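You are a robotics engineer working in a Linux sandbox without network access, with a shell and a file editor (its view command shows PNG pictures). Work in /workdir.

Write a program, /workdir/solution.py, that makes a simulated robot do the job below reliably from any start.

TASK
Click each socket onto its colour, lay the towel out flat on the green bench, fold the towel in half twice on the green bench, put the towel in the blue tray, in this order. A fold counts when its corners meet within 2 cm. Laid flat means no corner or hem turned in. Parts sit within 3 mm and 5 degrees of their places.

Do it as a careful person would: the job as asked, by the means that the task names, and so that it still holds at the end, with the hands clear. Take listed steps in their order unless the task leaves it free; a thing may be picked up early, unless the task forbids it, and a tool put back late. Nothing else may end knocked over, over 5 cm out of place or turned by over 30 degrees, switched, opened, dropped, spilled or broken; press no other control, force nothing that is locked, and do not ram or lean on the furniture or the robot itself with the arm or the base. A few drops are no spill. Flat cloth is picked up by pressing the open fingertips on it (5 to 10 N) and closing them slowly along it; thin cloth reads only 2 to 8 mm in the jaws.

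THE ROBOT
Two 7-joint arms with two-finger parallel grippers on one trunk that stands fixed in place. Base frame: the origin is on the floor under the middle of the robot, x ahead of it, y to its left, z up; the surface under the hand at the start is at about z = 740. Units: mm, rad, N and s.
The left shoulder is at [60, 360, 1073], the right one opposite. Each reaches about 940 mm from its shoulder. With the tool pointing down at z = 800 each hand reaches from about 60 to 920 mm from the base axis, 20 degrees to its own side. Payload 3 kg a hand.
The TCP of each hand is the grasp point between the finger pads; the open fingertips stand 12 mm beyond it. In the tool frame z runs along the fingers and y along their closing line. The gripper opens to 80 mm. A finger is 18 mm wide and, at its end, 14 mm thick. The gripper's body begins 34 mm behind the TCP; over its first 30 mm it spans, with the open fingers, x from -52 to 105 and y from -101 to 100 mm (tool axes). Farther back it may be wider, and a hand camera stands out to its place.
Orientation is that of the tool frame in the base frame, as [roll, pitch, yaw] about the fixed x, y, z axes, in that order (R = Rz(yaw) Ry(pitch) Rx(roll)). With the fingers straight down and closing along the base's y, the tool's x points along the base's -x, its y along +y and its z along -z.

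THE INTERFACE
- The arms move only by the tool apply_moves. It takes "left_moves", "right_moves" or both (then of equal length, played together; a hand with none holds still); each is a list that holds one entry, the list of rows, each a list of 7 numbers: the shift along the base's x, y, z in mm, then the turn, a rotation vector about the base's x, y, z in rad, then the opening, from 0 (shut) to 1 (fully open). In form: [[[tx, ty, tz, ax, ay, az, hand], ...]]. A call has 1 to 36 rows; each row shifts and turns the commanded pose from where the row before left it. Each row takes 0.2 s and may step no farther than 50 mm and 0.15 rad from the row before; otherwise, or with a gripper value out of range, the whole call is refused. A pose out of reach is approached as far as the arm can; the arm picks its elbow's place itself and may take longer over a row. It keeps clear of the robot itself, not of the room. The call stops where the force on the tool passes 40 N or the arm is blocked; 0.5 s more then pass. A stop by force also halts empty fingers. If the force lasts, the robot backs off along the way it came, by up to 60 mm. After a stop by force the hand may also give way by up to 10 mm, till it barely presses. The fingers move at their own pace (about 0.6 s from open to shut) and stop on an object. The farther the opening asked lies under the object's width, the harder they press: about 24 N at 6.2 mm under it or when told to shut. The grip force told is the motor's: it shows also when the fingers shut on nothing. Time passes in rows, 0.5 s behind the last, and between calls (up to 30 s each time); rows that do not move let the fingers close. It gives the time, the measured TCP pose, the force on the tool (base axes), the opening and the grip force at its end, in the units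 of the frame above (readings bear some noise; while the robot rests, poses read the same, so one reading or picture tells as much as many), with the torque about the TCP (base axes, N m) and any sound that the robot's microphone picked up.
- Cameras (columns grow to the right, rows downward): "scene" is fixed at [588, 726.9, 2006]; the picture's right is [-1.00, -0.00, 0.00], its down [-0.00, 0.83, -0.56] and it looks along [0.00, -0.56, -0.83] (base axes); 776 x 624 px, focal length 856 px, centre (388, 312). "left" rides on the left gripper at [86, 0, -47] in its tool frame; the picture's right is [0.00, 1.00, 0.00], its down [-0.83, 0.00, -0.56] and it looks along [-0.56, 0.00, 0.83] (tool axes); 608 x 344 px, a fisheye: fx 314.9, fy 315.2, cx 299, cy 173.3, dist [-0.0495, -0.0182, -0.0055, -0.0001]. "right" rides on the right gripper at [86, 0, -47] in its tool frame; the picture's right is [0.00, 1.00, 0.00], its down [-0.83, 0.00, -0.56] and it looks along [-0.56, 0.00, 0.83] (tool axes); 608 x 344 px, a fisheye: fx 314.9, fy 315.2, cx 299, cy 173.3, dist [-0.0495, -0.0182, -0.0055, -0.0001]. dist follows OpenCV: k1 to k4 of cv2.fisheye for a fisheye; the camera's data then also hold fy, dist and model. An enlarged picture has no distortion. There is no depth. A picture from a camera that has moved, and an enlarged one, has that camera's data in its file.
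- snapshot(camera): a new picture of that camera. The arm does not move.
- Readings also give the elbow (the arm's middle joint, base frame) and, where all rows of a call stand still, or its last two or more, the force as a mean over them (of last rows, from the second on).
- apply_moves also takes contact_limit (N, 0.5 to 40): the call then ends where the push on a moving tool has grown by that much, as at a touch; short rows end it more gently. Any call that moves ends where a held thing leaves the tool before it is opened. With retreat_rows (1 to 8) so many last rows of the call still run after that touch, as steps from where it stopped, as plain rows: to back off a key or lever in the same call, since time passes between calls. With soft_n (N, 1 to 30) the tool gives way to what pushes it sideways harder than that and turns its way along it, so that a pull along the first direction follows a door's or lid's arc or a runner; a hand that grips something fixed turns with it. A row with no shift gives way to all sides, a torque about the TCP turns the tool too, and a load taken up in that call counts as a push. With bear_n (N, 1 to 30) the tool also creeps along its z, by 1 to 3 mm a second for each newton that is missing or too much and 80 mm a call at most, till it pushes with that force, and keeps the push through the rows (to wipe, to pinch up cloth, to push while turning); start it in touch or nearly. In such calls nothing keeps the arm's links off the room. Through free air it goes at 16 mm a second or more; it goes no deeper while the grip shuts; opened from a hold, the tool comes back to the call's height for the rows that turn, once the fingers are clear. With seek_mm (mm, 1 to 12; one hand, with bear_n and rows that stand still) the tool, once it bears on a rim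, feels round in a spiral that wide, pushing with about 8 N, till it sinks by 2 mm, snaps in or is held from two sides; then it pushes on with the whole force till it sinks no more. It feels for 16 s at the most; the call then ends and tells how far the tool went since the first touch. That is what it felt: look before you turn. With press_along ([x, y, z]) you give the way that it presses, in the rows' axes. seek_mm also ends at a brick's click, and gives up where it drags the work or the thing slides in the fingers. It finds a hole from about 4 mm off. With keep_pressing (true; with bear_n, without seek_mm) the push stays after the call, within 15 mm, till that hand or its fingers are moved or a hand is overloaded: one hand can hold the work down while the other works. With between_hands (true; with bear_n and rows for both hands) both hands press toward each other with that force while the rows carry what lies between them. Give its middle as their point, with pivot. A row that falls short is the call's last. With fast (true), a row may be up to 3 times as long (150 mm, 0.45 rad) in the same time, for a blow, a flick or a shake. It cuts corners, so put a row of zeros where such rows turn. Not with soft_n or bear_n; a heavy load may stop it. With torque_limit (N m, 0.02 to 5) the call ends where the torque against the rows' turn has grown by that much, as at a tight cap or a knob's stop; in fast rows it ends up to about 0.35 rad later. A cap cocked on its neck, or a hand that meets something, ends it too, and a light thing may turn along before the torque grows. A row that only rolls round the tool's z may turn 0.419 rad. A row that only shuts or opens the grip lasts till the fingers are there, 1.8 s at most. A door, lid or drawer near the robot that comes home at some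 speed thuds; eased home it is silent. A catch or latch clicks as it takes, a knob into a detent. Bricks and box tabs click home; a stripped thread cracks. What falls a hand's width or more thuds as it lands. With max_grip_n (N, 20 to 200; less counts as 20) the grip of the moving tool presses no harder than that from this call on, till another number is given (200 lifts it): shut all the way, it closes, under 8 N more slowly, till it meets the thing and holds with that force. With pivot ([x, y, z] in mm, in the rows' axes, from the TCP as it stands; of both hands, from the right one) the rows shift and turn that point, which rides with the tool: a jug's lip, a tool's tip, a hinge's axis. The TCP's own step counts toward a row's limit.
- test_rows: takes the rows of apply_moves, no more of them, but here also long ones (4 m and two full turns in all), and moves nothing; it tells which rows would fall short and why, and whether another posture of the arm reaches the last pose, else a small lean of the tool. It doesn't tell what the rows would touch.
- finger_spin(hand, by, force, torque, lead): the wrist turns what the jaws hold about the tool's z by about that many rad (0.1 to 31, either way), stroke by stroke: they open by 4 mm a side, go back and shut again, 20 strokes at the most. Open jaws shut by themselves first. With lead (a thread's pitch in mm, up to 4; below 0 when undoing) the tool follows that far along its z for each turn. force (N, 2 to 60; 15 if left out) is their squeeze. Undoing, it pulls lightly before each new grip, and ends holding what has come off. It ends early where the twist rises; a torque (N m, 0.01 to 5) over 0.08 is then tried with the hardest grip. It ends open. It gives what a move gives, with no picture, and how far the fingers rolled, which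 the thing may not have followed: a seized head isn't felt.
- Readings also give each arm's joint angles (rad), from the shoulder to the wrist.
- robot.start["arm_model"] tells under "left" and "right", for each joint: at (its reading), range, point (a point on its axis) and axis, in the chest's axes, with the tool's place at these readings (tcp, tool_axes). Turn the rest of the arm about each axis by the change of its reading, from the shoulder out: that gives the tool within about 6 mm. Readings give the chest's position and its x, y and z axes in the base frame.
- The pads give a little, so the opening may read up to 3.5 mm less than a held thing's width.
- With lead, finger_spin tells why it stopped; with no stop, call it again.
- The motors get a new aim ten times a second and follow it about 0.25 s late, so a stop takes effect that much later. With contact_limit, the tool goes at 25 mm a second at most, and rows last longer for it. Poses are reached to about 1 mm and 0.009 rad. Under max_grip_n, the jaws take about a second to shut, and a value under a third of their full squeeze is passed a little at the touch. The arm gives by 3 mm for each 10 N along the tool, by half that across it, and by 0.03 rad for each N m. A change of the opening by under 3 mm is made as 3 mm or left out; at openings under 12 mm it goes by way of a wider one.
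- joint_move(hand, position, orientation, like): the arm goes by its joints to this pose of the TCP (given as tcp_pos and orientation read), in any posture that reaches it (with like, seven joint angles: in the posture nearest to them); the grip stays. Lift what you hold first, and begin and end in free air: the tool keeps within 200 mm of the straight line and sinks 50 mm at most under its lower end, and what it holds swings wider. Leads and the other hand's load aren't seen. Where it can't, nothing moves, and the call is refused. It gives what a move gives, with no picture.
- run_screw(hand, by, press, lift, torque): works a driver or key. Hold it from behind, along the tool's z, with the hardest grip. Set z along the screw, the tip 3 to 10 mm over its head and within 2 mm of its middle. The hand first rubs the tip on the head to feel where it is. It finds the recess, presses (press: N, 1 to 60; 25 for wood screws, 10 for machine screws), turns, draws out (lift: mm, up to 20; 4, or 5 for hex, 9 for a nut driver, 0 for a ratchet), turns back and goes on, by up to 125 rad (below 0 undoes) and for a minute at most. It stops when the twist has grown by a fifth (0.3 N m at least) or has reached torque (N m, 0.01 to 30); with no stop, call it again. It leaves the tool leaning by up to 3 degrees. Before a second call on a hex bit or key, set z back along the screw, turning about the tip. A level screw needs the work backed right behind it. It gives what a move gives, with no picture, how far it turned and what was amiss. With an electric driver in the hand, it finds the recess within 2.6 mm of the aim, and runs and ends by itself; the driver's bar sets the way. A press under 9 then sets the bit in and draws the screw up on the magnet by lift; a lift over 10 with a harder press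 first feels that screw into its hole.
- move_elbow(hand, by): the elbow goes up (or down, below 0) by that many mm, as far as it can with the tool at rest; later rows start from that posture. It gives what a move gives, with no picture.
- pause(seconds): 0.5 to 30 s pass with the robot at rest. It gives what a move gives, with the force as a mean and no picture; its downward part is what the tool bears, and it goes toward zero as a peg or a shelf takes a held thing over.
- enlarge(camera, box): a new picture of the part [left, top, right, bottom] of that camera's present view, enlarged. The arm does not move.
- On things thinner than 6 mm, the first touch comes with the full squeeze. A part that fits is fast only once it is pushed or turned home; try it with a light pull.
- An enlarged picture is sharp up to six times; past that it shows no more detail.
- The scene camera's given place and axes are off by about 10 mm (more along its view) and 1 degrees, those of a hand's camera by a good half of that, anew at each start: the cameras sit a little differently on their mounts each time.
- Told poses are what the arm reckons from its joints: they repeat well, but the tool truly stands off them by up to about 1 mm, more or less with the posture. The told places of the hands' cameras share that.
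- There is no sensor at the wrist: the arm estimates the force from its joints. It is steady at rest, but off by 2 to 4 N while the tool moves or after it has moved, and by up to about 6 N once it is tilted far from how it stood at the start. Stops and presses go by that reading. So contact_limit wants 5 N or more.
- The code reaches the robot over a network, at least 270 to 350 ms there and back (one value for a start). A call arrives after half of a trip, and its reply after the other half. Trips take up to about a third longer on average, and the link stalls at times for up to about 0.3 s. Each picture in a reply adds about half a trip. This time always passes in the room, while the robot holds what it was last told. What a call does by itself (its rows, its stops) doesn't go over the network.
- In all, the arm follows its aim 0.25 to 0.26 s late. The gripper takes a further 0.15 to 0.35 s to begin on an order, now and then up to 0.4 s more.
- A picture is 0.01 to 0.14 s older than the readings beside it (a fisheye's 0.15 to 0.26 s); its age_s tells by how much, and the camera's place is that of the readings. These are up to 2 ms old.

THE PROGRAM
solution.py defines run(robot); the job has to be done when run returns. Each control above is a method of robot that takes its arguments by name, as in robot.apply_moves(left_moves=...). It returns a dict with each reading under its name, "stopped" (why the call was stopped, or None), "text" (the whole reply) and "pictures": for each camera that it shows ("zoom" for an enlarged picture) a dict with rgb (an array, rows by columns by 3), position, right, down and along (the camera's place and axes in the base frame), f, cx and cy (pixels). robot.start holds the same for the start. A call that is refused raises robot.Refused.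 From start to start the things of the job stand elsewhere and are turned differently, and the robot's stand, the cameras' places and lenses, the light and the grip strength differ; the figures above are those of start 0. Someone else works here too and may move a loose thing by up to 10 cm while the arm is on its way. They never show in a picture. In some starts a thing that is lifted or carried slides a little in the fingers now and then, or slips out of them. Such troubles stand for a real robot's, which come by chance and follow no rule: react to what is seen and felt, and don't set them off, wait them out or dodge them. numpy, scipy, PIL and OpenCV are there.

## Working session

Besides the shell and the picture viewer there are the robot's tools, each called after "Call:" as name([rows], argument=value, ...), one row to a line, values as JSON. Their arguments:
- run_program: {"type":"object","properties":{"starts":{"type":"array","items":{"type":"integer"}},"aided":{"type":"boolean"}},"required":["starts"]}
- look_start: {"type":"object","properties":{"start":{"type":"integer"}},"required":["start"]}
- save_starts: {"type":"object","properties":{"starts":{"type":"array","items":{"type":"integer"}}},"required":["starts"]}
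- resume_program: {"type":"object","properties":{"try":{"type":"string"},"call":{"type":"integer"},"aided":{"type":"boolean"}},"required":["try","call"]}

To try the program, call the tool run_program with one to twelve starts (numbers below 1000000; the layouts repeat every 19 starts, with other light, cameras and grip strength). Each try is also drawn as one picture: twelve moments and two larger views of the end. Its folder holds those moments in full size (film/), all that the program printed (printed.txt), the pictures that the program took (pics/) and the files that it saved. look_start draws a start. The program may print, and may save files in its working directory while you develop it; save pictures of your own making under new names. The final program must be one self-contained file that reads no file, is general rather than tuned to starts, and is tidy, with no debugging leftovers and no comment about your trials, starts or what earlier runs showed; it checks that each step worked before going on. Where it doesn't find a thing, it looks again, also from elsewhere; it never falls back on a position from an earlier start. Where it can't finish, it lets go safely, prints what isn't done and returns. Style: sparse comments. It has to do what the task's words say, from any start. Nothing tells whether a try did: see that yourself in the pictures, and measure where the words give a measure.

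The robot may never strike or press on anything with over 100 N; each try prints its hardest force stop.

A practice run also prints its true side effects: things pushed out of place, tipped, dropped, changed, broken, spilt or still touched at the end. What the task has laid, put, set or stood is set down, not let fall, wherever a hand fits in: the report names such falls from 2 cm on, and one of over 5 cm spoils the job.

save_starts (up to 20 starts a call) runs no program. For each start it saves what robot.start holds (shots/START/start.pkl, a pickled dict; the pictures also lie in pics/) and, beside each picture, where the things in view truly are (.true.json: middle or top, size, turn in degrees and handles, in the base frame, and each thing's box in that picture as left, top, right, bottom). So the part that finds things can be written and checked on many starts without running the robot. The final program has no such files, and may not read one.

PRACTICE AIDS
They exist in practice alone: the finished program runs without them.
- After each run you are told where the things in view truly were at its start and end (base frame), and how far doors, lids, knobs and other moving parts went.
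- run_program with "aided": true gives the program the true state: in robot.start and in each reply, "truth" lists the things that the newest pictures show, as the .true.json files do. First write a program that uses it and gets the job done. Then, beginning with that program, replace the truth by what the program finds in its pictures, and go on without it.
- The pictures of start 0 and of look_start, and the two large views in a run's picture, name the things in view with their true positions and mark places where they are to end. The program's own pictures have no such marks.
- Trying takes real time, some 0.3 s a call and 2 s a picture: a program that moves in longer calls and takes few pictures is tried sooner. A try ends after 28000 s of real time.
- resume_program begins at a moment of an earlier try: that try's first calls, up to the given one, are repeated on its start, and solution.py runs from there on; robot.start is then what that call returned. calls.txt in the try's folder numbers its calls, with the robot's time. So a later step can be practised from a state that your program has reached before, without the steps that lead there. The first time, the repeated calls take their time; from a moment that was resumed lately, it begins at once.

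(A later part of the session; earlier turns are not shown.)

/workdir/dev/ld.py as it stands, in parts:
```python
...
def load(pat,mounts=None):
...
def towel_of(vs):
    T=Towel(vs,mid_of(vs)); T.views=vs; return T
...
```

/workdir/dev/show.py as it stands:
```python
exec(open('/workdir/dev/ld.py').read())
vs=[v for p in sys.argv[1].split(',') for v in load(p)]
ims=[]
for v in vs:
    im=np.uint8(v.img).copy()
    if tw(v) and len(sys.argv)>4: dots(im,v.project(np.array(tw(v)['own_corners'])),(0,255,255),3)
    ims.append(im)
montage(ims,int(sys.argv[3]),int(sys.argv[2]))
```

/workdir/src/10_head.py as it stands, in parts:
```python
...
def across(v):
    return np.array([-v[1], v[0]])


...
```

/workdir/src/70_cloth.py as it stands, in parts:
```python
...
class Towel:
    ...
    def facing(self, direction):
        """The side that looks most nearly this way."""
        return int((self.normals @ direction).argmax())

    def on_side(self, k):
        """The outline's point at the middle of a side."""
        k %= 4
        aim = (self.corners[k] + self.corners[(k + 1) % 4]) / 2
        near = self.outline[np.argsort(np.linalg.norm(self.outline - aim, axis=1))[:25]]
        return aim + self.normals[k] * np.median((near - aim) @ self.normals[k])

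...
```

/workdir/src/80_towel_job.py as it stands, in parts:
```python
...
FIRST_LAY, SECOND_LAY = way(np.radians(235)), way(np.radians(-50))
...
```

Call:
run_program(starts=[457,458,460,461,465,466,468,469,471,472,473,474], aided=true)

```text
start 457: the program ran to its end; ended at 1251 s after 581 calls; force stops 1, the hardest at 40 N; side effects: towel tray was pushed out of place; shop towel is still touched; picture: runs/089_start457/film.png
truly, at the start (base frame, mm): socket rail middle [508.0, 73.0, 763.0], turned 87.0 degrees; banded socket middle [380.0, 153.0, 768.0], turned -46.0 degrees; banded socket middle [473.0, 164.0, 768.0], turned 34.0 degrees; banded socket middle [287.0, 255.0, 749.0], turned 16.0 degrees; banded socket middle [486.0, 235.0, 768.0], turned -100.0 degrees; banded socket middle [599.0, 256.0, 768.0], turned 48.0 degrees; banded socket middle [328.0, 136.0, 768.0], turned -19.0 degrees; banded socket middle [560.0, 173.0, 768.0], turned 158.0 degrees; banded socket middle [427.0, 160.0, 768.0], turned -8.0 degrees; towel middle [481.0, -207.0, 759.0], its own corners [[507.0, -233.0, 741.0], [554.0, -121.0, 746.0], [446.0, -127.0, 741.0], [407.0, -338.0, 754.0]], 30% lying open; green bench top [670.0, -160.0, 740.0], turned -90.0 degrees; towel tray top [443.0, -479.0, 744.0], turned -102.0 degrees; socket board middle [461.0, 155.0, 746.0], turned -82.0 degrees; blue tray middle [443.0, -479.0, 755.0], turned -102.0 degrees
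truly, at the end (base frame, mm): socket rail middle [506.0, 65.0, 763.0], turned 85.0 degrees; banded socket middle [649.0, 51.0, 775.0], turned -24.0 degrees; banded socket middle [613.0, 53.0, 776.0], turned 47.0 degrees; banded socket middle [576.0, 56.0, 778.0], turned 27.0 degrees; banded socket middle [538.0, 59.0, 779.0], turned -87.0 degrees; banded socket middle [499.0, 62.0, 781.0], turned 70.0 degrees; banded socket middle [457.0, 65.0, 783.0], turned -6.0 degrees; banded socket middle [412.0, 69.0, 788.0], turned -173.0 degrees; banded socket middle [366.0, 72.0, 788.0], turned 8.0 degrees; towel middle [482.0, -224.0, 743.0], its own corners [[377.0, -54.0, 742.0], [386.0, -55.0, 745.0], [678.0, -263.0, 743.0], [675.0, -268.0, 742.0]], 48% lying open; green bench top [670.0, -160.0, 740.0], turned -90.0 degrees; towel tray top [560.0, -619.0, 744.0], turned -89.0 degrees; socket board middle [461.0, 155.0, 746.0], turned -82.0 degrees; blue tray middle [560.0, -619.0, 755.0], turned -89.0 degrees

start 458: the program ran to its end; ended at 1252 s after 599 calls; force stops 1, the hardest at 40 N; side effects: towel tray was pushed out of place; shop towel is still touched; picture: runs/089_start458/film.png
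truly, at the start (base frame, mm): socket rail middle [572.0, 67.0, 762.0], turned -97.0 degrees; banded socket middle [508.0, 158.0, 768.0], turned -169.0 degrees; banded socket middle [553.0, 248.0, 768.0], turned 40.0 degrees; banded socket middle [368.0, 245.0, 768.0], turned -154.0 degrees; banded socket middle [513.0, 226.0, 768.0], turned 58.0 degrees; banded socket middle [472.0, 163.0, 768.0], turned -65.0 degrees; banded socket middle [306.0, 188.0, 768.0], turned -114.0 degrees; banded socket middle [423.0, 286.0, 753.0], turned -1.0 degrees; banded socket middle [363.0, 138.0, 768.0], turned 154.0 degrees; towel middle [466.0, -168.0, 760.0], its own corners [[490.0, -194.0, 741.0], [544.0, -96.0, 750.0], [424.0, -86.0, 741.0], [405.0, -312.0, 769.0]], 28% lying open; green bench top [670.0, -160.0, 740.0], turned -90.0 degrees; towel tray top [447.0, -416.0, 744.0], turned -91.0 degrees; socket board middle [469.0, 166.0, 746.0], turned -91.0 degrees; blue tray middle [447.0, -416.0, 755.0], turned -91.0 degrees
truly, at the end (base frame, mm): socket rail middle [573.0, 58.0, 759.0], turned -92.0 degrees; banded socket middle [430.0, 59.0, 778.0], turned -159.0 degrees; banded socket middle [465.0, 56.0, 778.0], turned 55.0 degrees; banded socket middle [503.0, 56.0, 777.0], turned -142.0 degrees; banded socket middle [541.0, 54.0, 777.0], turned 71.0 degrees; banded socket middle [581.0, 53.0, 777.0], turned -50.0 degrees; banded socket middle [623.0, 51.0, 777.0], turned -99.0 degrees; banded socket middle [666.0, 49.0, 776.0], turned -152.0 degrees; banded socket middle [714.0, 47.0, 777.0], turned 161.0 degrees; towel middle [682.0, -212.0, 748.0], its own corners [[551.0, -294.0, 761.0], [720.0, -21.0, 741.0], [735.0, -23.0, 744.0], [704.0, -346.0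, 752.0]], 45% lying open; green bench top [670.0, -160.0, 740.0], turned -90.0 degrees; towel tray top [562.0, -618.0, 744.0], turned -90.0 degrees; socket board middle [469.0, 167.0, 746.0], turned -91.0 degrees; blue tray middle [562.0, -618.0, 755.0], turned -90.0 degrees

start 460: the program ran to its end; ended at 1252 s after 558 calls; force stops 0; side effects: towel tray was pushed out of place; shop towel is still touched; picture: runs/089_start460/film.png
truly, at the start (base frame, mm): socket rail middle [569.0, 243.0, 763.0], turned -87.0 degrees; banded socket middle [532.0, 304.0, 768.0], turned 173.0 degrees; banded socket middle [628.0, 431.0, 748.0], turned 1.0 degrees; banded socket middle [425.0, 311.0, 768.0], turned -70.0 degrees; banded socket middle [446.0, 351.0, 768.0], turned -159.0 degrees; banded socket middle [721.0, 376.0, 768.0], turned -176.0 degrees; banded socket middle [406.0, 359.0, 768.0], turned -88.0 degrees; banded socket middle [606.0, 336.0, 768.0], turned -67.0 degrees; banded socket middle [547.0, 383.0, 768.0], turned 80.0 degrees; towel middle [607.0, -27.0, 760.0], its own corners [[644.0, -54.0, 741.0], [656.0, 58.0, 755.0], [557.0, 36.0, 741.0], [592.0, -166.0, 741.0]], 25% lying open; green bench top [770.0, -10.0, 740.0], turned -90.0 degrees; towel tray top [612.0, -366.0, 744.0], turned -97.0 degrees; socket board middle [566.0, 301.0, 746.0], turned -87.0 degrees
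truly, at the end (base frame, mm): socket rail middle [570.0, 244.0, 763.0], turned -87.0 degrees; banded socket middle [428.0, 236.0, 782.0], turned -161.0 degrees; banded socket middle [464.0, 238.0, 782.0], turned 121.0 degrees; banded socket middle [501.0, 240.0, 782.0], turned -51.0 degrees; banded socket middle [539.0, 242.0, 782.0], turned -139.0 degrees; banded socket middle [578.0, 244.0, 782.0], turned -161.0 degrees; banded socket middle [620.0, 246.0, 782.0], turned -70.0 degrees; banded socket middle [664.0, 249.0, 782.0], turned -48.0 degrees; banded socket middle [711.0, 251.0, 782.0], turned 100.0 degrees; towel middle [548.0, -97.0, 754.0], its own corners [[532.0, -142.0, 741.0], [384.0, -269.0, 755.0], [539.0, -72.0, 741.0], [664.0, 94.0, 741.0]], 44% lying open; green bench top [770.0, -10.0, 740.0], turned -90.0 degrees; towel tray top [586.0, -441.0, 744.0], turned -90.0 degrees; blue tray middle [586.0, -441.0, 755.0], turned -90.0 degrees; socket board middle [567.0, 301.0, 746.0], turned -87.0 degrees

start 461: the program ran to its end; ended at 1260 s after 574 calls; force stops 0; side effects: shop towel is still touched; picture: runs/089_start461/film.png
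truly, at the start (base frame, mm): socket rail middle [563.0, 154.0, 763.0], turned -88.0 degrees; banded socket middle [596.0, 278.0, 768.0], turned 176.0 degrees; banded socket middle [690.0, 291.0, 768.0], turned -16.0 degrees; banded socket middle [503.0, 270.0, 768.0], turned 81.0 degrees; banded socket middle [467.0, 295.0, 768.0], turned 74.0 degrees; banded socket middle [700.0, 237.0, 768.0], turned -88.0 degrees; banded socket middle [634.0, 303.0, 768.0], turned 150.0 degrees; banded socket middle [543.0, 342.0, 753.0], turned 11.0 degrees; banded socket middle [407.0, 219.0, 768.0], turned 136.0 degrees; towel middle [517.0, -169.0, 763.0], its own corners [[542.0, -186.0, 741.0], [588.0, -84.0, 743.0], [474.0, -122.0, 741.0], [471.0, -293.0, 741.0]], 22% lying open; green bench top [770.0, -110.0, 740.0], turned -90.0 degrees; towel tray top [606.0, -496.0, 744.0], turned -111.0 degrees; socket board middle [561.0, 212.0, 746.0], turned -88.0 degrees; blue tray middle [606.0, -496.0, 755.0], turned -111.0 degrees
truly, at the end (base frame, mm): socket rail middle [564.0, 153.0, 763.0], turned -88.0 degrees; banded socket middle [421.0, 147.0, 782.0], turned -164.0 degrees; banded socket middle [457.0, 149.0, 782.0], turned 3.0 degrees; banded socket middle [494.0, 150.0, 782.0], turned 132.0 degrees; banded socket middle [532.0, 152.0, 782.0], turned 93.0 degrees; banded socket middle [572.0, 153.0, 782.0], turned -68.0 degrees; banded socket middle [614.0, 155.0, 782.0], turned 167.0 degrees; banded socket middle [658.0, 157.0, 782.0], turned -176.0 degrees; banded socket middle [705.0, 159.0, 782.0], turned -175.0 degrees; towel middle [490.0, -240.0, 751.0], its own corners [[612.0, -201.0, 744.0], [532.0, -253.0, 774.0], [487.0, -159.0, 761.0], [574.0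, -125.0, 741.0]], 27% lying open; green bench top [770.0, -110.0, 740.0], turned -90.0 degrees; towel tray top [580.0, -534.0, 744.0], turned -90.0 degrees; blue tray middle [580.0, -534.0, 755.0], turned -90.0 degrees; socket board middle [561.0, 211.0, 746.0], turned -88.0 degrees

start 465: the program ran to its end; ended at 805 s after 413 calls; force stops 0; side effects: none; picture: runs/089_start465/film.png
truly, at the start (base frame, mm): socket rail middle [515.0, 162.0, 763.0], turned -90.0 degrees; banded socket middle [601.0, 255.0, 768.0], turned -66.0 degrees; banded socket middle [554.0, 277.0, 768.0], turned -36.0 degrees; banded socket middle [400.0, 320.0, 756.0], turned -65.0 degrees; banded socket middle [564.0, 229.0, 768.0], turned 78.0 degrees; banded socket middle [351.0, 224.0, 768.0], turned -71.0 degrees; banded socket middle [345.0, 343.0, 752.0], turned 11.0 degrees; banded socket middle [349.0, 269.0, 768.0], turned -40.0 degrees; banded socket middle [439.0, 229.0, 768.0], turned 147.0 degrees; towel middle [526.0, -78.0, 761.0], its own corners [[551.0, -105.0, 741.0], [603.0, -1.0, 745.0], [491.0, -9.0, 741.0], [490.0, -201.0, 741.0]], 22% lying open; green bench top [720.0, -110.0, 740.0], turned -90.0 degrees; towel tray top [498.0, -428.0, 744.0], turned -95.0 degrees; socket board middle [515.0, 220.0, 746.0], turned -90.0 degrees; blue tray middle [498.0, -428.0, 755.0], turned -95.0 degrees
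truly, at the end (base frame, mm): socket rail middle [516.0, 161.0, 763.0], turned -90.0 degrees; banded socket middle [373.0, 161.0, 782.0], turned -50.0 degrees; banded socket middle [409.0, 161.0, 782.0], turned -19.0 degrees; banded socket middle [446.0, 161.0, 782.0], turned -48.0 degrees; banded socket middle [484.0, 161.0, 782.0], turned 95.0 degrees; banded socket middle [524.0, 161.0, 782.0], turned -54.0 degrees; banded socket middle [566.0, 161.0, 782.0], turned -179.0 degrees; banded socket middle [610.0, 161.0, 782.0], turned -7.0 degrees; banded socket middle [657.0, 161.0, 782.0], turned 164.0 degrees; towel middle [496.0, -436.0, 751.0], its own corners [[571.0, -337.0, 747.0], [571.0, -340.0, 758.0], [573.0, -337.0, 745.0], [570.0, -336.0, 746.0]], 24% lying open; green bench top [720.0, -110.0, 740.0], turned -90.0 degrees; towel tray top [499.0, -430.0, 744.0], turned -95.0 degrees; blue tray middle [499.0, -430.0, 755.0], turned -95.0 degrees

start 466: the program ran to its end; ended at 1250 s after 558 calls; force stops 2, the hardest at 40 N; side effects: towel tray was pushed out of place; shop towel is still touched; picture: runs/089_start466/film.png
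truly, at the start (base frame, mm): socket rail middle [585.0, 119.0, 762.0], turned 104.0 degrees; banded socket middle [357.0, 291.0, 768.0], turned -106.0 degrees; banded socket middle [536.0, 331.0, 748.0], turned 3.0 degrees; banded socket middle [334.0, 171.0, 768.0], turned 68.0 degrees; banded socket middle [480.0, 212.0, 768.0], turned 19.0 degrees; banded socket middle [460.0, 274.0, 768.0], turned -36.0 degrees; banded socket middle [376.0, 211.0, 768.0], turned 78.0 degrees; banded socket middle [518.0, 234.0, 768.0], turned -89.0 degrees; banded socket middle [397.0, 279.0, 768.0], turned -89.0 degrees; towel middle [466.0, -118.0, 761.0], its own corners [[490.0, -144.0, 741.0], [544.0, -45.0, 749.0], [430.0, -41.0, 741.0], [397.0, -254.0, 758.0]], 28% lying open; green bench top [670.0, -110.0, 740.0], turned -90.0 degrees; towel tray top [431.0, -357.0, 744.0], turned -87.0 degrees; socket board middle [458.0, 212.0, 746.0], turned -89.0 degrees; blue tray middle [431.0, -357.0, 755.0], turned -87.0 degrees
truly, at the end (base frame, mm): socket rail middle [597.0, 87.0, 757.0], turned 111.0 degrees; banded socket middle [732.0, 133.0, 775.0], turned -67.0 degrees; banded socket middle [698.0, 121.0, 775.0], turned -149.0 degrees; banded socket middle [664.0, 107.0, 775.0], turned 105.0 degrees; banded socket middle [628.0, 94.0, 775.0], turned 55.0 degrees; banded socket middle [591.0, 80.0, 775.0], turned 3.0 degrees; banded socket middle [551.0, 65.0, 775.0], turned 116.0 degrees; banded socket middle [510.0, 50.0, 775.0], turned -53.0 degrees; banded socket middle [466.0, 33.0, 775.0], turned -53.0 degrees; towel middle [545.0, -266.0, 958.0], its own corners [[505.0, -118.0, 1131.0], [570.0, -136.0, 770.0], [592.0, -440.0, 786.0], [557.0, -411.0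, 1147.0]], 10% lying open; green bench top [670.0, -110.0, 740.0], turned -90.0 degrees; towel tray top [559.0, -638.0, 744.0], turned -90.0 degrees

start 468: the program ran to its end; ended at 1251 s after 579 calls; force stops 0; side effects: towel tray was pushed out of place; picture: runs/089_start468/film.png
truly, at the start (base frame, mm): socket rail middle [565.0, 262.0, 763.0], turned -90.0 degrees; banded socket middle [462.0, 336.0, 768.0], turned 36.0 degrees; banded socket middle [661.0, 420.0, 756.0], turned 141.0 degrees; banded socket middle [523.0, 403.0, 768.0], turned -17.0 degrees; banded socket middle [564.0, 388.0, 768.0], turned 135.0 degrees; banded socket middle [674.0, 348.0, 768.0], turned -11.0 degrees; banded socket middle [501.0, 340.0, 768.0], turned 178.0 degrees; banded socket middle [592.0, 338.0, 768.0], turned 162.0 degrees; banded socket middle [474.0, 450.0, 754.0], turned 6.0 degrees; towel middle [560.0, 15.0, 761.0], its own corners [[579.0, -23.0, 741.0], [658.0, 60.0, 743.0], [544.0, 85.0, 741.0], [452.0, -111.0, 741.0]], 29% lying open; green bench top [770.0, -10.0, 740.0], turned -90.0 degrees; towel tray top [566.0, -374.0, 744.0], turned -56.0 degrees; socket board middle [565.0, 320.0, 746.0], turned -90.0 degrees
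truly, at the end (base frame, mm): socket rail middle [566.0, 261.0, 763.0], turned -90.0 degrees; banded socket middle [423.0, 261.0, 782.0], turned 54.0 degrees; banded socket middle [459.0, 261.0, 782.0], turned -134.0 degrees; banded socket middle [496.0, 261.0, 782.0], turned -1.0 degrees; banded socket middle [534.0, 261.0, 782.0], turned 153.0 degrees; banded socket middle [574.0, 261.0, 782.0], turned 7.0 degrees; banded socket middle [616.0, 261.0, 782.0], turned -164.0 degrees; banded socket middle [660.0, 261.0, 782.0], turned 179.0 degrees; banded socket middle [707.0, 261.0, 782.0], turned -88.0 degrees; towel middle [569.0, -17.0, 742.0], its own corners [[467.0, 162.0, 741.0], [774.0, -48.0, 742.0], [772.0, -49.0, 741.0], [463.0, 156.0, 741.0]], 51% lying open; green bench top [770.0, -10.0, 740.0], turned -90.0 degrees; towel tray top [584.0, -414.0, 744.0], turned -90.0 degrees; blue tray middle [584.0, -414.0, 755.0], turned -90.0 degrees; socket board middle [565.0, 320.0, 746.0], turned -90.0 degrees; orange t-shirt middle [1066.0, -384.0, 786.0], its own corners (two of the hem, then the upper outer ends) [[968.0, -341.0, 742.0], [1000.0, -360.0, 741.0], [970.0, -424.0, 770.0], [970.0, -409.0, 744.0]], the middle of its top edge [1125.0, -405.0, 819.0], 12% lying open

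start 469: the program ran to its end; ended at 1252 s after 655 calls; force stops 1, the hardest at 40 N; side effects: none; picture: runs/089_start469/film.png
truly, at the start (base frame, mm): socket rail middle [567.0, 266.0, 763.0], turned -88.0 degrees; banded socket middle [473.0, 328.0, 768.0], turned -43.0 degrees; banded socket middle [581.0, 314.0, 768.0], turned -178.0 degrees; banded socket middle [732.0, 360.0, 768.0], turned -90.0 degrees; banded socket middle [666.0, 349.0, 768.0], turned 136.0 degrees; banded socket middle [592.0, 442.0, 750.0], turned -162.0 degrees; banded socket middle [548.0, 406.0, 768.0], turned 83.0 degrees; banded socket middle [673.0, 403.0, 768.0], turned -176.0 degrees; banded socket middle [487.0, 453.0, 754.0], turned -169.0 degrees; towel middle [610.0, -14.0, 761.0], its own corners [[638.0, -51.0, 741.0], [716.0, 42.0, 744.0], [564.0, 52.0, 741.0], [540.0, -132.0, 741.0]], 26% lying open; green bench top [770.0, -10.0, 740.0], turned -90.0 degrees; towel tray top [568.0, -329.0, 744.0], turned -104.0 degrees; socket board middle [565.0, 324.0, 746.0], turned -88.0 degrees; blue tray middle [568.0, -329.0, 755.0], turned -104.0 degrees
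truly, at the end (base frame, mm): socket rail middle [568.0, 266.0, 763.0], turned -88.0 degrees; banded socket middle [425.0, 261.0, 782.0], turned 46.0 degrees; banded socket middle [461.0, 262.0, 782.0], turned -107.0 degrees; banded socket middle [498.0, 263.0, 782.0], turned -71.0 degrees; banded socket middle [536.0, 265.0, 782.0], turned 155.0 degrees; banded socket middle [576.0, 266.0, 782.0], turned 11.0 degrees; banded socket middle [618.0, 268.0, 782.0], turned 102.0 degrees; banded socket middle [662.0, 269.0, 782.0], turned -157.0 degrees; banded socket middle [709.0, 271.0, 782.0], turned 34.0 degrees; towel middle [567.0, -326.0, 752.0], its own corners [[671.0, -261.0, 745.0], [669.0, -257.0, 751.0], [668.0, -257.0, 748.0], [670.0, -261.0, 747.0]], 23% lying open; green bench top [770.0, -10.0, 740.0], turned -90.0 degrees; towel tray top [567.0, -331.0, 744.0], turned -104.0 degrees; blue tray middle [567.0, -331.0, 755.0], turned -104.0 degrees; socket board middle [565.0, 324.0, 746.0], turned -88.0 degrees

start 471: the program ran to its end; ended at 1066 s after 567 calls; force stops 0; side effects: none; picture: runs/089_start471/film.png
truly, at the start (base frame, mm): socket rail middle [510.0, 170.0, 763.0], turned -88.0 degrees; banded socket middle [435.0, 252.0, 768.0], turned 125.0 degrees; banded socket middle [565.0, 310.0, 768.0], turned -26.0 degrees; banded socket middle [656.0, 300.0, 768.0], turned 79.0 degrees; banded socket middle [500.0, 230.0, 768.0], turned -178.0 degrees; banded socket middle [604.0, 309.0, 768.0], turned 171.0 degrees; banded socket middle [383.0, 235.0, 768.0], turned 156.0 degrees; banded socket middle [571.0, 231.0, 768.0], turned -100.0 degrees; banded socket middle [380.0, 283.0, 768.0], turned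 177.0 degrees; towel middle [521.0, -100.0, 762.0], its own corners [[556.0, -117.0, 741.0], [562.0, 12.0, 753.0], [452.0, -23.0, 741.0], [521.0, -249.0, 743.0]], 25% lying open; green bench top [720.0, -110.0, 740.0], turned -90.0 degrees; towel tray top [551.0, -476.0, 744.0], turned -97.0 degrees; socket board middle [508.0, 228.0, 746.0], turned -88.0 degrees; blue tray middle [551.0, -476.0, 755.0], turned -97.0 degrees
truly, at the end (base frame, mm): socket rail middle [511.0, 169.0, 763.0], turned -88.0 degrees; banded socket middle [368.0, 165.0, 782.0], turned 143.0 degrees; banded socket middle [404.0, 166.0, 782.0], turned -9.0 degrees; banded socket middle [441.0, 167.0, 782.0], turned 89.0 degrees; banded socket middle [479.0, 168.0, 782.0], turned -160.0 degrees; banded socket middle [519.0, 170.0, 782.0], turned -86.0 degrees; banded socket middle [561.0, 171.0, 782.0], turned 174.0 degrees; banded socket middle [605.0, 172.0, 782.0], turned -47.0 degrees; banded socket middle [652.0, 174.0, 782.0], turned -157.0 degrees; towel middle [537.0, -467.0, 748.0], its own corners [[608.0, -380.0, 751.0], [594.0, -359.0, 750.0], [610.0, -358.0, 747.0], [620.0, -362.0, 745.0]], 27% lying open; green bench top [720.0, -110.0, 740.0], turned -90.0 degrees; towel tray top [551.0, -476.0, 744.0], turned -97.0 degrees; blue tray middle [551.0, -476.0, 755.0], turned -97.0 degrees

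start 472: the program ran to its end; ended at 1192 s after 537 calls; force stops 1, the hardest at 40 N; side effects: none; picture: runs/089_start472/film.png
truly, at the start (base frame, mm): socket rail middle [451.0, 213.0, 763.0], turned -96.0 degrees; banded socket middle [380.0, 306.0, 768.0], turned -164.0 degrees; banded socket middle [608.0, 268.0, 768.0], turned -11.0 degrees; banded socket middle [325.0, 352.0, 768.0], turned -96.0 degrees; banded socket middle [609.0, 310.0, 768.0], turned 142.0 degrees; banded socket middle [542.0, 289.0, 768.0], turned 20.0 degrees; banded socket middle [323.0, 314.0, 768.0], turned 6.0 degrees; banded socket middle [421.0, 290.0, 768.0], turned -106.0 degrees; banded socket middle [517.0, 354.0, 768.0], turned -153.0 degrees; towel middle [513.0, -98.0, 762.0], its own corners [[547.0, -103.0, 741.0], [577.0, 9.0, 744.0], [474.0, -19.0, 741.0], [498.0, -249.0, 741.0]], 26% lying open; green bench top [670.0, -60.0, 740.0], turned -90.0 degrees; towel tray top [472.0, -396.0, 744.0], turned -115.0 degrees; socket board middle [457.0, 270.0, 746.0], turned -96.0 degrees; blue tray middle [472.0, -396.0, 755.0], turned -115.0 degrees
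truly, at the end (base frame, mm): socket rail middle [452.0, 213.0, 763.0], turned -96.0 degrees; banded socket middle [310.0, 228.0, 782.0], turned -155.0 degrees; banded socket middle [345.0, 224.0, 782.0], turned 1.0 degrees; banded socket middle [382.0, 220.0, 782.0], turned -84.0 degrees; banded socket middle [420.0, 216.0, 782.0], turned 170.0 degrees; banded socket middle [460.0, 212.0, 782.0], turned 30.0 degrees; banded socket middle [502.0, 208.0, 782.0], turned 43.0 degrees; banded socket middle [545.0, 203.0, 782.0], turned -95.0 degrees; banded socket middle [592.0, 199.0, 782.0], turned -140.0 degrees; towel middle [472.0, -403.0, 750.0], its own corners [[581.0, -348.0, 746.0], [583.0, -358.0, 747.0], [583.0, -357.0, 755.0], [589.0, -353.0, 745.0]], 25% lying open; green bench top [670.0, -60.0, 740.0], turned -90.0 degrees; towel tray top [471.0, -399.0, 744.0], turned -115.0 degrees; blue tray middle [471.0, -399.0, 755.0], turned -115.0 degrees; socket board middle [457.0, 271.0, 746.0], turned -96.0 degrees

start 473: the program ran to its end; ended at 1250 s after 569 calls; force stops 0; side effects: towel tray was pushed out of place; shop towel is still touched; picture: runs/089_start473/film.png
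truly, at the start (base frame, mm): socket rail middle [504.0, 252.0, 763.0], turned -92.0 degrees; banded socket middle [517.0, 322.0, 768.0], turned -40.0 degrees; banded socket middle [434.0, 360.0, 768.0], turned 19.0 degrees; banded socket middle [396.0, 328.0, 768.0], turned -27.0 degrees; banded socket middle [389.0, 387.0, 768.0], turned 73.0 degrees; banded socket middle [478.0, 347.0, 768.0], turned 81.0 degrees; banded socket middle [436.0, 312.0, 768.0], turned 86.0 degrees; banded socket middle [613.0, 440.0, 753.0], turned 163.0 degrees; banded socket middle [348.0, 394.0, 768.0], turned 88.0 degrees; towel middle [555.0, -10.0, 761.0], its own corners [[595.0, -40.0, 741.0], [623.0, 81.0, 742.0], [509.0, 64.0, 741.0], [540.0, -153.0, 741.0]], 25% lying open; green bench top [720.0, -10.0, 740.0], turned -90.0 degrees; towel tray top [560.0, -373.0, 744.0], turned -80.0 degrees; socket board middle [507.0, 310.0, 746.0], turned -92.0 degrees
truly, at the end (base frame, mm): socket rail middle [506.0, 252.0, 763.0], turned -92.0 degrees; banded socket middle [363.0, 258.0, 782.0], turned -25.0 degrees; banded socket middle [399.0, 256.0, 782.0], turned 32.0 degrees; banded socket middle [436.0, 255.0, 782.0], turned -15.0 degrees; banded socket middle [474.0, 253.0, 782.0], turned 87.0 degrees; banded socket middle [514.0, 252.0, 782.0], turned 96.0 degrees; banded socket middle [556.0, 250.0, 782.0], turned 134.0 degrees; banded socket middle [600.0, 249.0, 782.0], turned 0.0 degrees; banded socket middle [647.0, 247.0, 782.0], turned 103.0 degrees; towel middle [460.0, -147.0, 752.0], its own corners [[550.0, -16.0, 741.0], [597.0, -55.0, 745.0], [434.0, -133.0, 750.0], [449.0, -126.0, 741.0]], 23% lying open; green bench top [720.0, -10.0, 740.0], turned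 -90.0 degrees; towel tray top [560.0, -429.0, 744.0], turned -90.0 degrees; blue tray middle [560.0, -429.0, 755.0], turned -90.0 degrees; socket board middle [507.0, 310.0, 746.0], turned -92.0 degrees

start 474: the program ran to its end; ended at 699 s after 372 calls; force stops 0; side effects: none; picture: runs/089_start474/film.png
truly, at the start (base frame, mm): socket rail middle [465.0, 112.0, 763.0], turned -90.0 degrees; banded socket middle [562.0, 190.0, 768.0], turned 138.0 degrees; banded socket middle [630.0, 241.0, 768.0], turned 126.0 degrees; banded socket middle [315.0, 293.0, 749.0], turned -174.0 degrees; banded socket middle [342.0, 187.0, 768.0], turned 13.0 degrees; banded socket middle [517.0, 233.0, 768.0], turned -4.0 degrees; banded socket middle [390.0, 168.0, 768.0], turned -128.0 degrees; banded socket middle [486.0, 181.0, 768.0], turned 46.0 degrees; banded socket middle [428.0, 246.0, 768.0], turned -94.0 degrees; towel middle [517.0, -145.0, 762.0], its own corners [[541.0, -165.0, 741.0], [615.0, -61.0, 741.0], [519.0, -64.0, 742.0], [458.0, -274.0, 747.0]], 24% lying open; green bench top [670.0, -160.0, 740.0], turned -90.0 degrees; towel tray top [496.0, -483.0, 744.0], turned -63.0 degrees; socket board middle [465.0, 170.0, 746.0], turned -90.0 degrees
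truly, at the end (base frame, mm): socket rail middle [466.0, 112.0, 763.0], turned -90.0 degrees; banded socket middle [323.0, 112.0, 782.0], turned 158.0 degrees; banded socket middle [359.0, 112.0, 782.0], turned 142.0 degrees; banded socket middle [396.0, 112.0, 782.0], turned 6.0 degrees; banded socket middle [434.0, 112.0, 782.0], turned 29.0 degrees; banded socket middle [474.0, 112.0, 782.0], turned 13.0 degrees; banded socket middle [516.0, 112.0, 782.0], turned -74.0 degrees; banded socket middle [560.0, 112.0, 782.0], turned 63.0 degrees; banded socket middle [607.0, 112.0, 782.0], turned -76.0 degrees; towel middle [488.0, -476.0, 748.0], its own corners [[500.0, -349.0, 747.0], [504.0, -348.0, 749.0], [515.0, -362.0, 750.0], [508.0, -350.0, 746.0]], 26% lying open; green bench top [670.0, -160.0, 740.0], turned -90.0 degrees; towel tray top [497.0, -482.0, 744.0], turned -63.0 degrees; blue tray middle [497.0, -482.0, 755.0], turned -63.0 degrees
```

```bash
cd /workdir; python3 dev/br.py '089_*' | cut -c1-900; python3 dev/pk.py '089_*' all 2>&1 | cut -c1-150
```

```text
start457 !<the socket is not on its stud> !<the socket is not where it was> !<a hand did not get through: stop> !<the socket is not on its stud> SOCKETS done 555.20 [.29] S [.47] S [.81] S [.83] S [.02] F1@815 [.50] F2 p4.4 a4.9 [.25] TOW s19.0 TRAY !<the towel does not lie neatly in> [.12] o [.33] o [.38] S [.67] S [.01] F1@1191 [.50] F2 HARD CAP
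start458 !<the socket is not where it was> !<a hand did not get through: stop> !<a hand did not get through: stop> SOCKETS done 430.70 [.42] S [.01] F1@535 [.51] F2 p3.7 !<a hand did not get through with > [.39] o [.28] S [.82] S [.91] N [.98] N [.01] N [.97] N [.95] S [.01] F1@1019 [.51] F2 p3.7 a4.2 [.26] !<the second fold is not neat> [.26] o [.34] S [.44] S HARD CAP
start460 SOCKETS done 340.00 [.24] S [.58] S [.99] str346 [.02] F1@532 [.52] F2 p4.0 a6.8 [.26] TOW s9.7 TRAY !<the towel does not lie neatly in> [.13] o [.32] drag [.37] S [.55] o [.38] S [.74] S !<the towel slipped out of the fin> [.47] drag [.51] S [.59] o [.30] S [.24] S [.46] drag [.46] o HARD CAP
start461 !<the socket is not where it was> !<a hand did not get through: stop> SOCKETS done 412.20 [.20] S [.62] S [.00] str363 [.02] F1@585 [.52] F2 p3.6 a4.1 [.25] TOW s4.7 TRAY !<the towel does not lie neatly in> [.12] o [.26] drag [.27] S [.31] o [.50] S [.64] S [.01] F1@1038 [.50] F2 p4.3 a6.5 [.25] TOW s7.0 TRAY !<the towel does not lie neatly in> [.13] o [.25] S HARD CAP
start465 SOCKETS done 330.40 [.20] o [.41] S [.90] N [.99] sweep41 [.99] sweep40 [.93] N [.00] str361 [.02] F1@639 [.51] F2 p3.6 a5.2 [.25] TOW s16.6 TRAY END@775
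start466 !<the socket is not on its stud> !<the socket is not on its stud> SOCKETS done 464.10 [.60] S [.00] N [.91] N [.00] N [.00] N [.00] N [.96] N [.98] N [.96] sweep14 [.96] N [.01] N [.98] N [.00] N [.98] N [.00] N HARD CAP
start468 !<the fingers met something> SOCKETS done 365.80 [.28] S !<the fingers missed the towel> [.25] o [.39] o [.26] drag [.27] S [.73] S [.98] str350 str361 [.99] N [.97] sweep55 [.01] F1@807 [.51] F2 p4.2 a5.5 [.25] TOW s7.5 TRAY !<the towel does not lie neatly in> [.13] o [.30] drag [.31] S [.76] S [.88] S [.01] F1@1204 HARD CAP
start469 !<a hand did not get through: stop> !<the socket is not where it was> !<a hand did not get through: stop> !<a hand did not get through: stop> !<no room to set a socket down> !<a hand did not get through: stop> !<no room to set a socket down> !<no room to set a socket down> !<no room to set a socket down> SOCKETS done 765.40 [.24] S [.57] S !<a hand did not get through: out > [.57] o [.55] S [.66] S [.73] S [.01] str355 [.03] F1@1089 [.52] F2 p3.5 a5.2 [.25] TOW s7.3 TRAY END@1223 HARD CAP
start471 !<a hand did not get through: stop> !<no room to set a socket down> !<no room to set a socket down> !<no room to set a socket down> !<no room to set a socket down> !<a hand did not get through: stop> !<a hand did not get through: stop> SOCKETS done 655.00 [.24] S [.48] S [.00] str358 [.02] N [.99] sweep49 [.03] F1@910 [.50] F2 p5.5 a4.6 [.25] TOW s7.8 TRAY END@1038
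start472 !<the socket is not where it was> SOCKETS done 335.50 [.24] S [.58] S [.85] S [.93] N [.01] F1@607 [.51] !<the first fold is not neat> [.51] o [.32] S !<the towel slipped out of the fin> [.22] o [.35] o [.25] S [.78] S [.01] sweep13 [.01] F1@1013 [.51] F2 p4.1 a4.1 [.25] TOW s17.7 TRAY END@1163
start473 SOCKETS done 372.30 [.22] S [.53] S [.00] str362 [.01] F1@550 [.52] F2 p2.1 p1.5 p2.9 !<the fingers missed the towel> [.44] o [.28] S [.44] S [.52] o [.38] S [.66] S [.01] sweep13 [.01] F1@1012 [.50] F2 p5.5 a5.6 [.25] TOW s12.2 TRAY !<the towel does not lie neatly in> [.21] o [.20] S HARD CAP
start474 !<the socket is not where it was> SOCKETS done 389.00 [.22] S [.51] S [.00] F1@530 [.51] F2 p4.5 a6.1 [.24] TOW s8.3 TRAY END@666
457 135 (4.40) u [-4  7  4 -7] v [ 0 -2 -4  5] z [7 2 1 1] max 16 pairs 14 [189 185 186 185] [5 5 4 3]
      tray u [-4  3  0  0] v [-2 -2 -2  6] z [10  8  7  5] max 10 pairs 10 [196 152 162 162] [10  5 20  3]
458 111 (3.70) u [ 119  119 -118 -120] v [ 62  60 -64 -58] z [ 3  1  1 13] max 342 pairs 340 [158 363 297 241] [  9   1 129  26]
458 155 (3.70) u [ -6  12   6 -12] v [ 5 -8 -5  8] z [5 2 1 1] max 29 pairs 23 [189 183 188 197] [14  8  5  5]
460 98 (4.00) u [ 0  3  3 -7] v [ 0 -2 -2  4] z [9 3 1 1] max 12 pairs 12 [192 186 187 188] [6 5 4 5]
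      tray u [-1  0  0  0] v [0 0 0 1] z [12  8  7  5] max 7 pairs 7 [191 166 176 136] [6 2 4 1]
461 112 (3.60) u [  2   7   4 -13] v [ 2 -2 -3  3] z [3 2 1 1] max 20 pairs 18 [190 180 186 186] [5 6 4 3]
      tray u [  1   4   6 -10] v [ 0 -1 -5  5] z [9 7 6 5] max 17 pairs 17 [196 152 167 137] [10  3  0  0]
461 156 (4.30) u [ -1   8   3 -10] v [ 1 -4 -3  7] z [5 1 1 1] max 20 pairs 16 [194 183 186 185] [9 4 3 3]
      tray u [ 0  2 -1 -2] v [-1 -2 -2  4] z [10  8  7  5] max 7 pairs 7 [199 157 169 136] [11  4 14  1]
465 113 (3.60) u [-1  5  4 -7] v [-2 -2  0  4] z [18  3  1  1] max 18 pairs 18 [193 179 187 183] [5 3 3 6]
      tray u [-3  0  1  1] v [-1 -1 -1  4] z [18  8  6  5] max 14 pairs 14 [196 164 171 173] [ 7  4  5 16]
468 129 (4.20) u [  5   6   2 -13] v [-2 -3 -2  7] z [12  3  2  1] max 23 pairs 23 [193 181 184 182] [8 2 4 1]
      tray u [  4   5   2 -11] v [-4 -4 -2 11] z [15  8  7  5] max 23 pairs 23 [199 138 160 159] [14 12  7  5]
469 184 (3.50) u [ 2  5  1 -9] v [ 1 -2  0  1] z [5 4 3 1] max 14 pairs 11 [189 184 185 185] [4 4 3 5]
      tray u [ 1  2 -2 -1] v [-2 -2  2  2] z [11  8  7  5] max 7 pairs 7 [195 163 169 163] [ 9  4  1 13]
471 161 (5.50) u [  4   8   4 -16] v [ 0 -4 -2  6] z [2 1 1 1] max 25 pairs 21 [192 182 186 183] [5 3 3 2]
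      tray u [-15   8   6   2] v [ -2 -14   3  13] z [11 10  7  5] max 27 pairs 25 [181 182 188 188] [7 7 5 3]
472 143 (4.10) u [  8   6   3 -16] v [ 0 -3 -6  9] z [8 2 1 1] max 26 pairs 26 [193 180 184 191] [8 7 0 3]
      tray u [-3 -3  4  3] v [ 0  0 -5  5] z [15  7  6  5] max 13 pairs 12 [193 165 180 187] [6 2 1 9]
473 98 (2.10) (1.50) (2.90) u [ 172  173 -174 -171] v [-2 -4  2  4] z [7 1 1 2] max 359 pairs 359 [204 267 200 383] [42  1  1 33]
473 138 (5.50) u [  4   5   3 -12] v [ 4 -6 -3  5] z [3 2 1 1] max 20 pairs 16 [192 180 186 182] [4 8 2 2]
      tray u [-31 -11  25  17] v [ -1 -16   6  12] z [24 37  4  1] max 59 pairs 55 [170 235 189 194] [ 6 10  6  8]
474 101 (4.50) u [ 1  4  4 -8] v [ 3  0 -5  3] z [6 5 3 1] max 14 pairs 14 [192 177 184 180] [3 4 3 4]
      tray u [-12   5   6   2] v [ 1  1 -4  2] z [10  9  7  6] max 19 pairs 17 [186 177 179 190] [1 6 1 7]
```

```bash
cd /workdir; L=""; for d in runs/089_*; do for v in $(grep -B3 "^IN TRAY" $d/log.txt | grep -oE "v[0-9]+_overlook" | awk 'NR%2==1'); do L="$L,$(basename $d)/$v*"; done; done; echo $L; python3 dev/show.py "${L:1}" 380 4
```

```text
,089_start457/v138_overlook*,089_start460/v101_overlook*,089_start461/v115_overlook*,089_start461/v159_overlook*,089_start465/v116_overlook*,089_start468/v132_overlook*,089_start469/v187_overlook*,089_start471/v164_overlook*,089_start472/v146_overlook*,089_start473/v141_overlook*,089_start474/v104_overlook*
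```

View /workdir/dev/v.png

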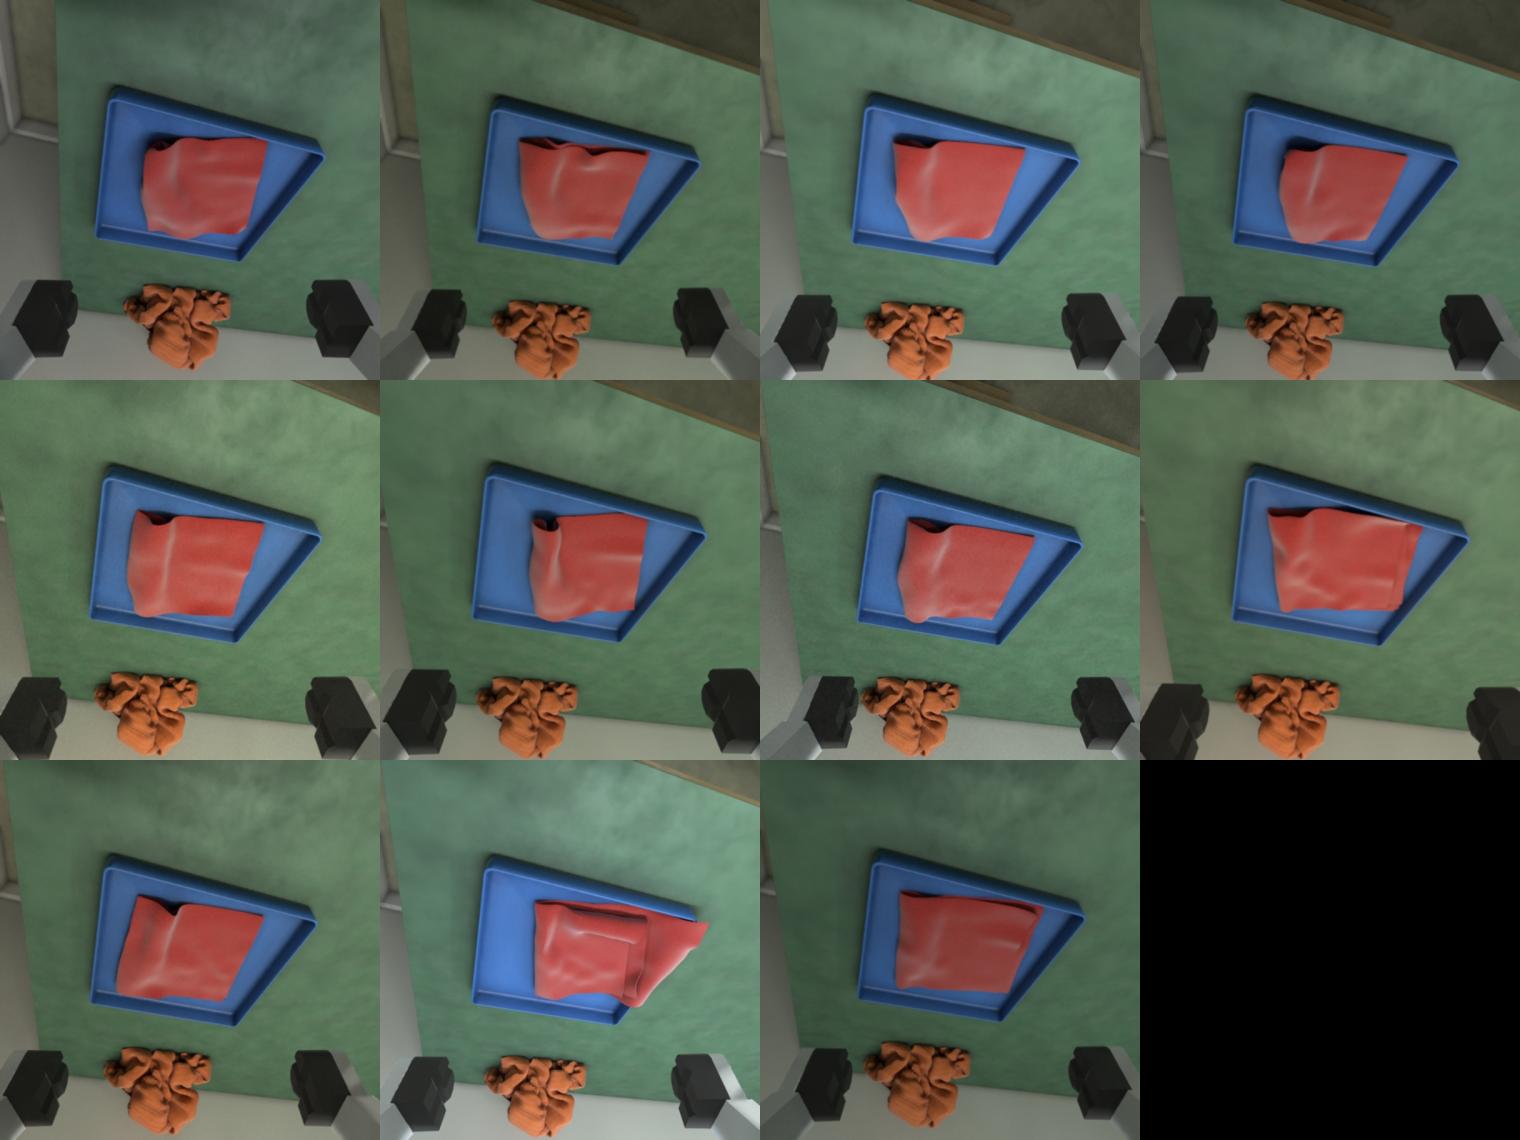

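```bash
cd /workdir; cat > dev/sc.py <<'E'
exec(open('/workdir/dev/ld.py').read())
import re
def one(run,n): return load(f'{run}/v{n:03d}_*')[0]
for d in sorted(glob.glob('/workdir/runs/'+sys.argv[1])):
    run=os.path.basename(d); L=open(d+'/log.txt').read().split('\n'); last=0
    for i,l in enumerate(L):
        m=re.search(r' v(\d+)_views',l)
        if m: last=int(m.group(1))
        if l.startswith('## tow') and len(L)>i+8:
            P=towel_of([one(run,n) for n in range(last-3,last+1)]); k=P.facing(SECOND_LAY); out=P.normals[k]; o=P.on_side(k); Q=np.c_[(P.outline-o)@out,(P.outline-o)@across(out)]; Q=Q[Q[:,0]>-30]
            prof=[Q[np.abs(Q[:,1]-a)<6,0].max() for a in (-80,-65,-55,-46,-37,-20,0,40)]
            z=[re.search(r',(7\d\d\.\d)\]',x).group(1) for x in L[i+4:i+6]]
            print(run[9:],np.round(prof).astype(int),z,L[i+6],re.findall(r'\) (\S+) (\d+)\)',L[i+7]+L[i+8]), L[i+7][60:150])
E
python3 dev/sc.py '089_*'; L=""; for d in runs/089_*; do for v in $(grep -A3 "^## tow" $d/log.txt | grep -oE "v[0-9]+_genexpr"); do L="$L,$(basename $d)/$v*"; done; done; python3 dev/show.py "${L:1}" 330 4
```

```text
457 [ 0 -1 -1 -1 -1  0  0  0] ['755.3', '754.5'] spine 19.00 [('7.70', '14'), ('29.60', '0')]   | stops so far: 1, the hardest at 40 N
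460 [2 1 0 0 0 0 0 1] ['754.7', '759.6'] spine 9.70 [('7.60', '14'), ('30.20', '0')]  
461 [0 1 1 0 0 0 0 1] ['755.3', '755.1']   #370 t=704 4 {'max_grip_n': 60} (r [554.1,-166.0,755.1] (2 -2 8) 6.80 7)   [('4.70', '36')] 1 0 1) 4.70 36)  
461 [3 1 1 0 0 0 0 2] ['755.0', '755.2'] spine 7.00 [('6.80', '26'), ('29.90', '0')] 
465 [1 0 0 0 0 0 0 1] ['754.8', '754.1'] spine 16.60 [('5.20', '39'), ('30.20', '0')] 
468 [1 1 1 1 1 0 0 1] ['754.8', '755.1'] spine 7.50 [('6.50', '13'), ('30.50', '0')] 
469 [ 1  0  0 -1 -1  0  0  1] ['755.0', '755.3'] spine 7.30 [('7.30', '19'), ('30.40', '0')]   | stops so far: 1, the hardest at 40 N
471 [3 2 2 2 1 1 0 2] ['755.6', '755.3'] spine 7.80 [('7.50', '24'), ('30.40', '0')] 
472 [4 4 2 2 1 1 0 1] ['755.1', '754.8'] spine 17.70 [('8.40', '28'), ('30.40', '0')]   | stops so far: 1, the hardest at 40 N
473 [2 2 1 1 0 0 0 1] ['755.6', '755.8'] spine 12.20 [('11.20', '29'), ('30.20', '0')]  
474 [-2 -1 -1 -1 -1  0  0  0] ['756.1', '754.9'] spine 8.30 [('7.70', '20'), ('29.80', '0')]  
```

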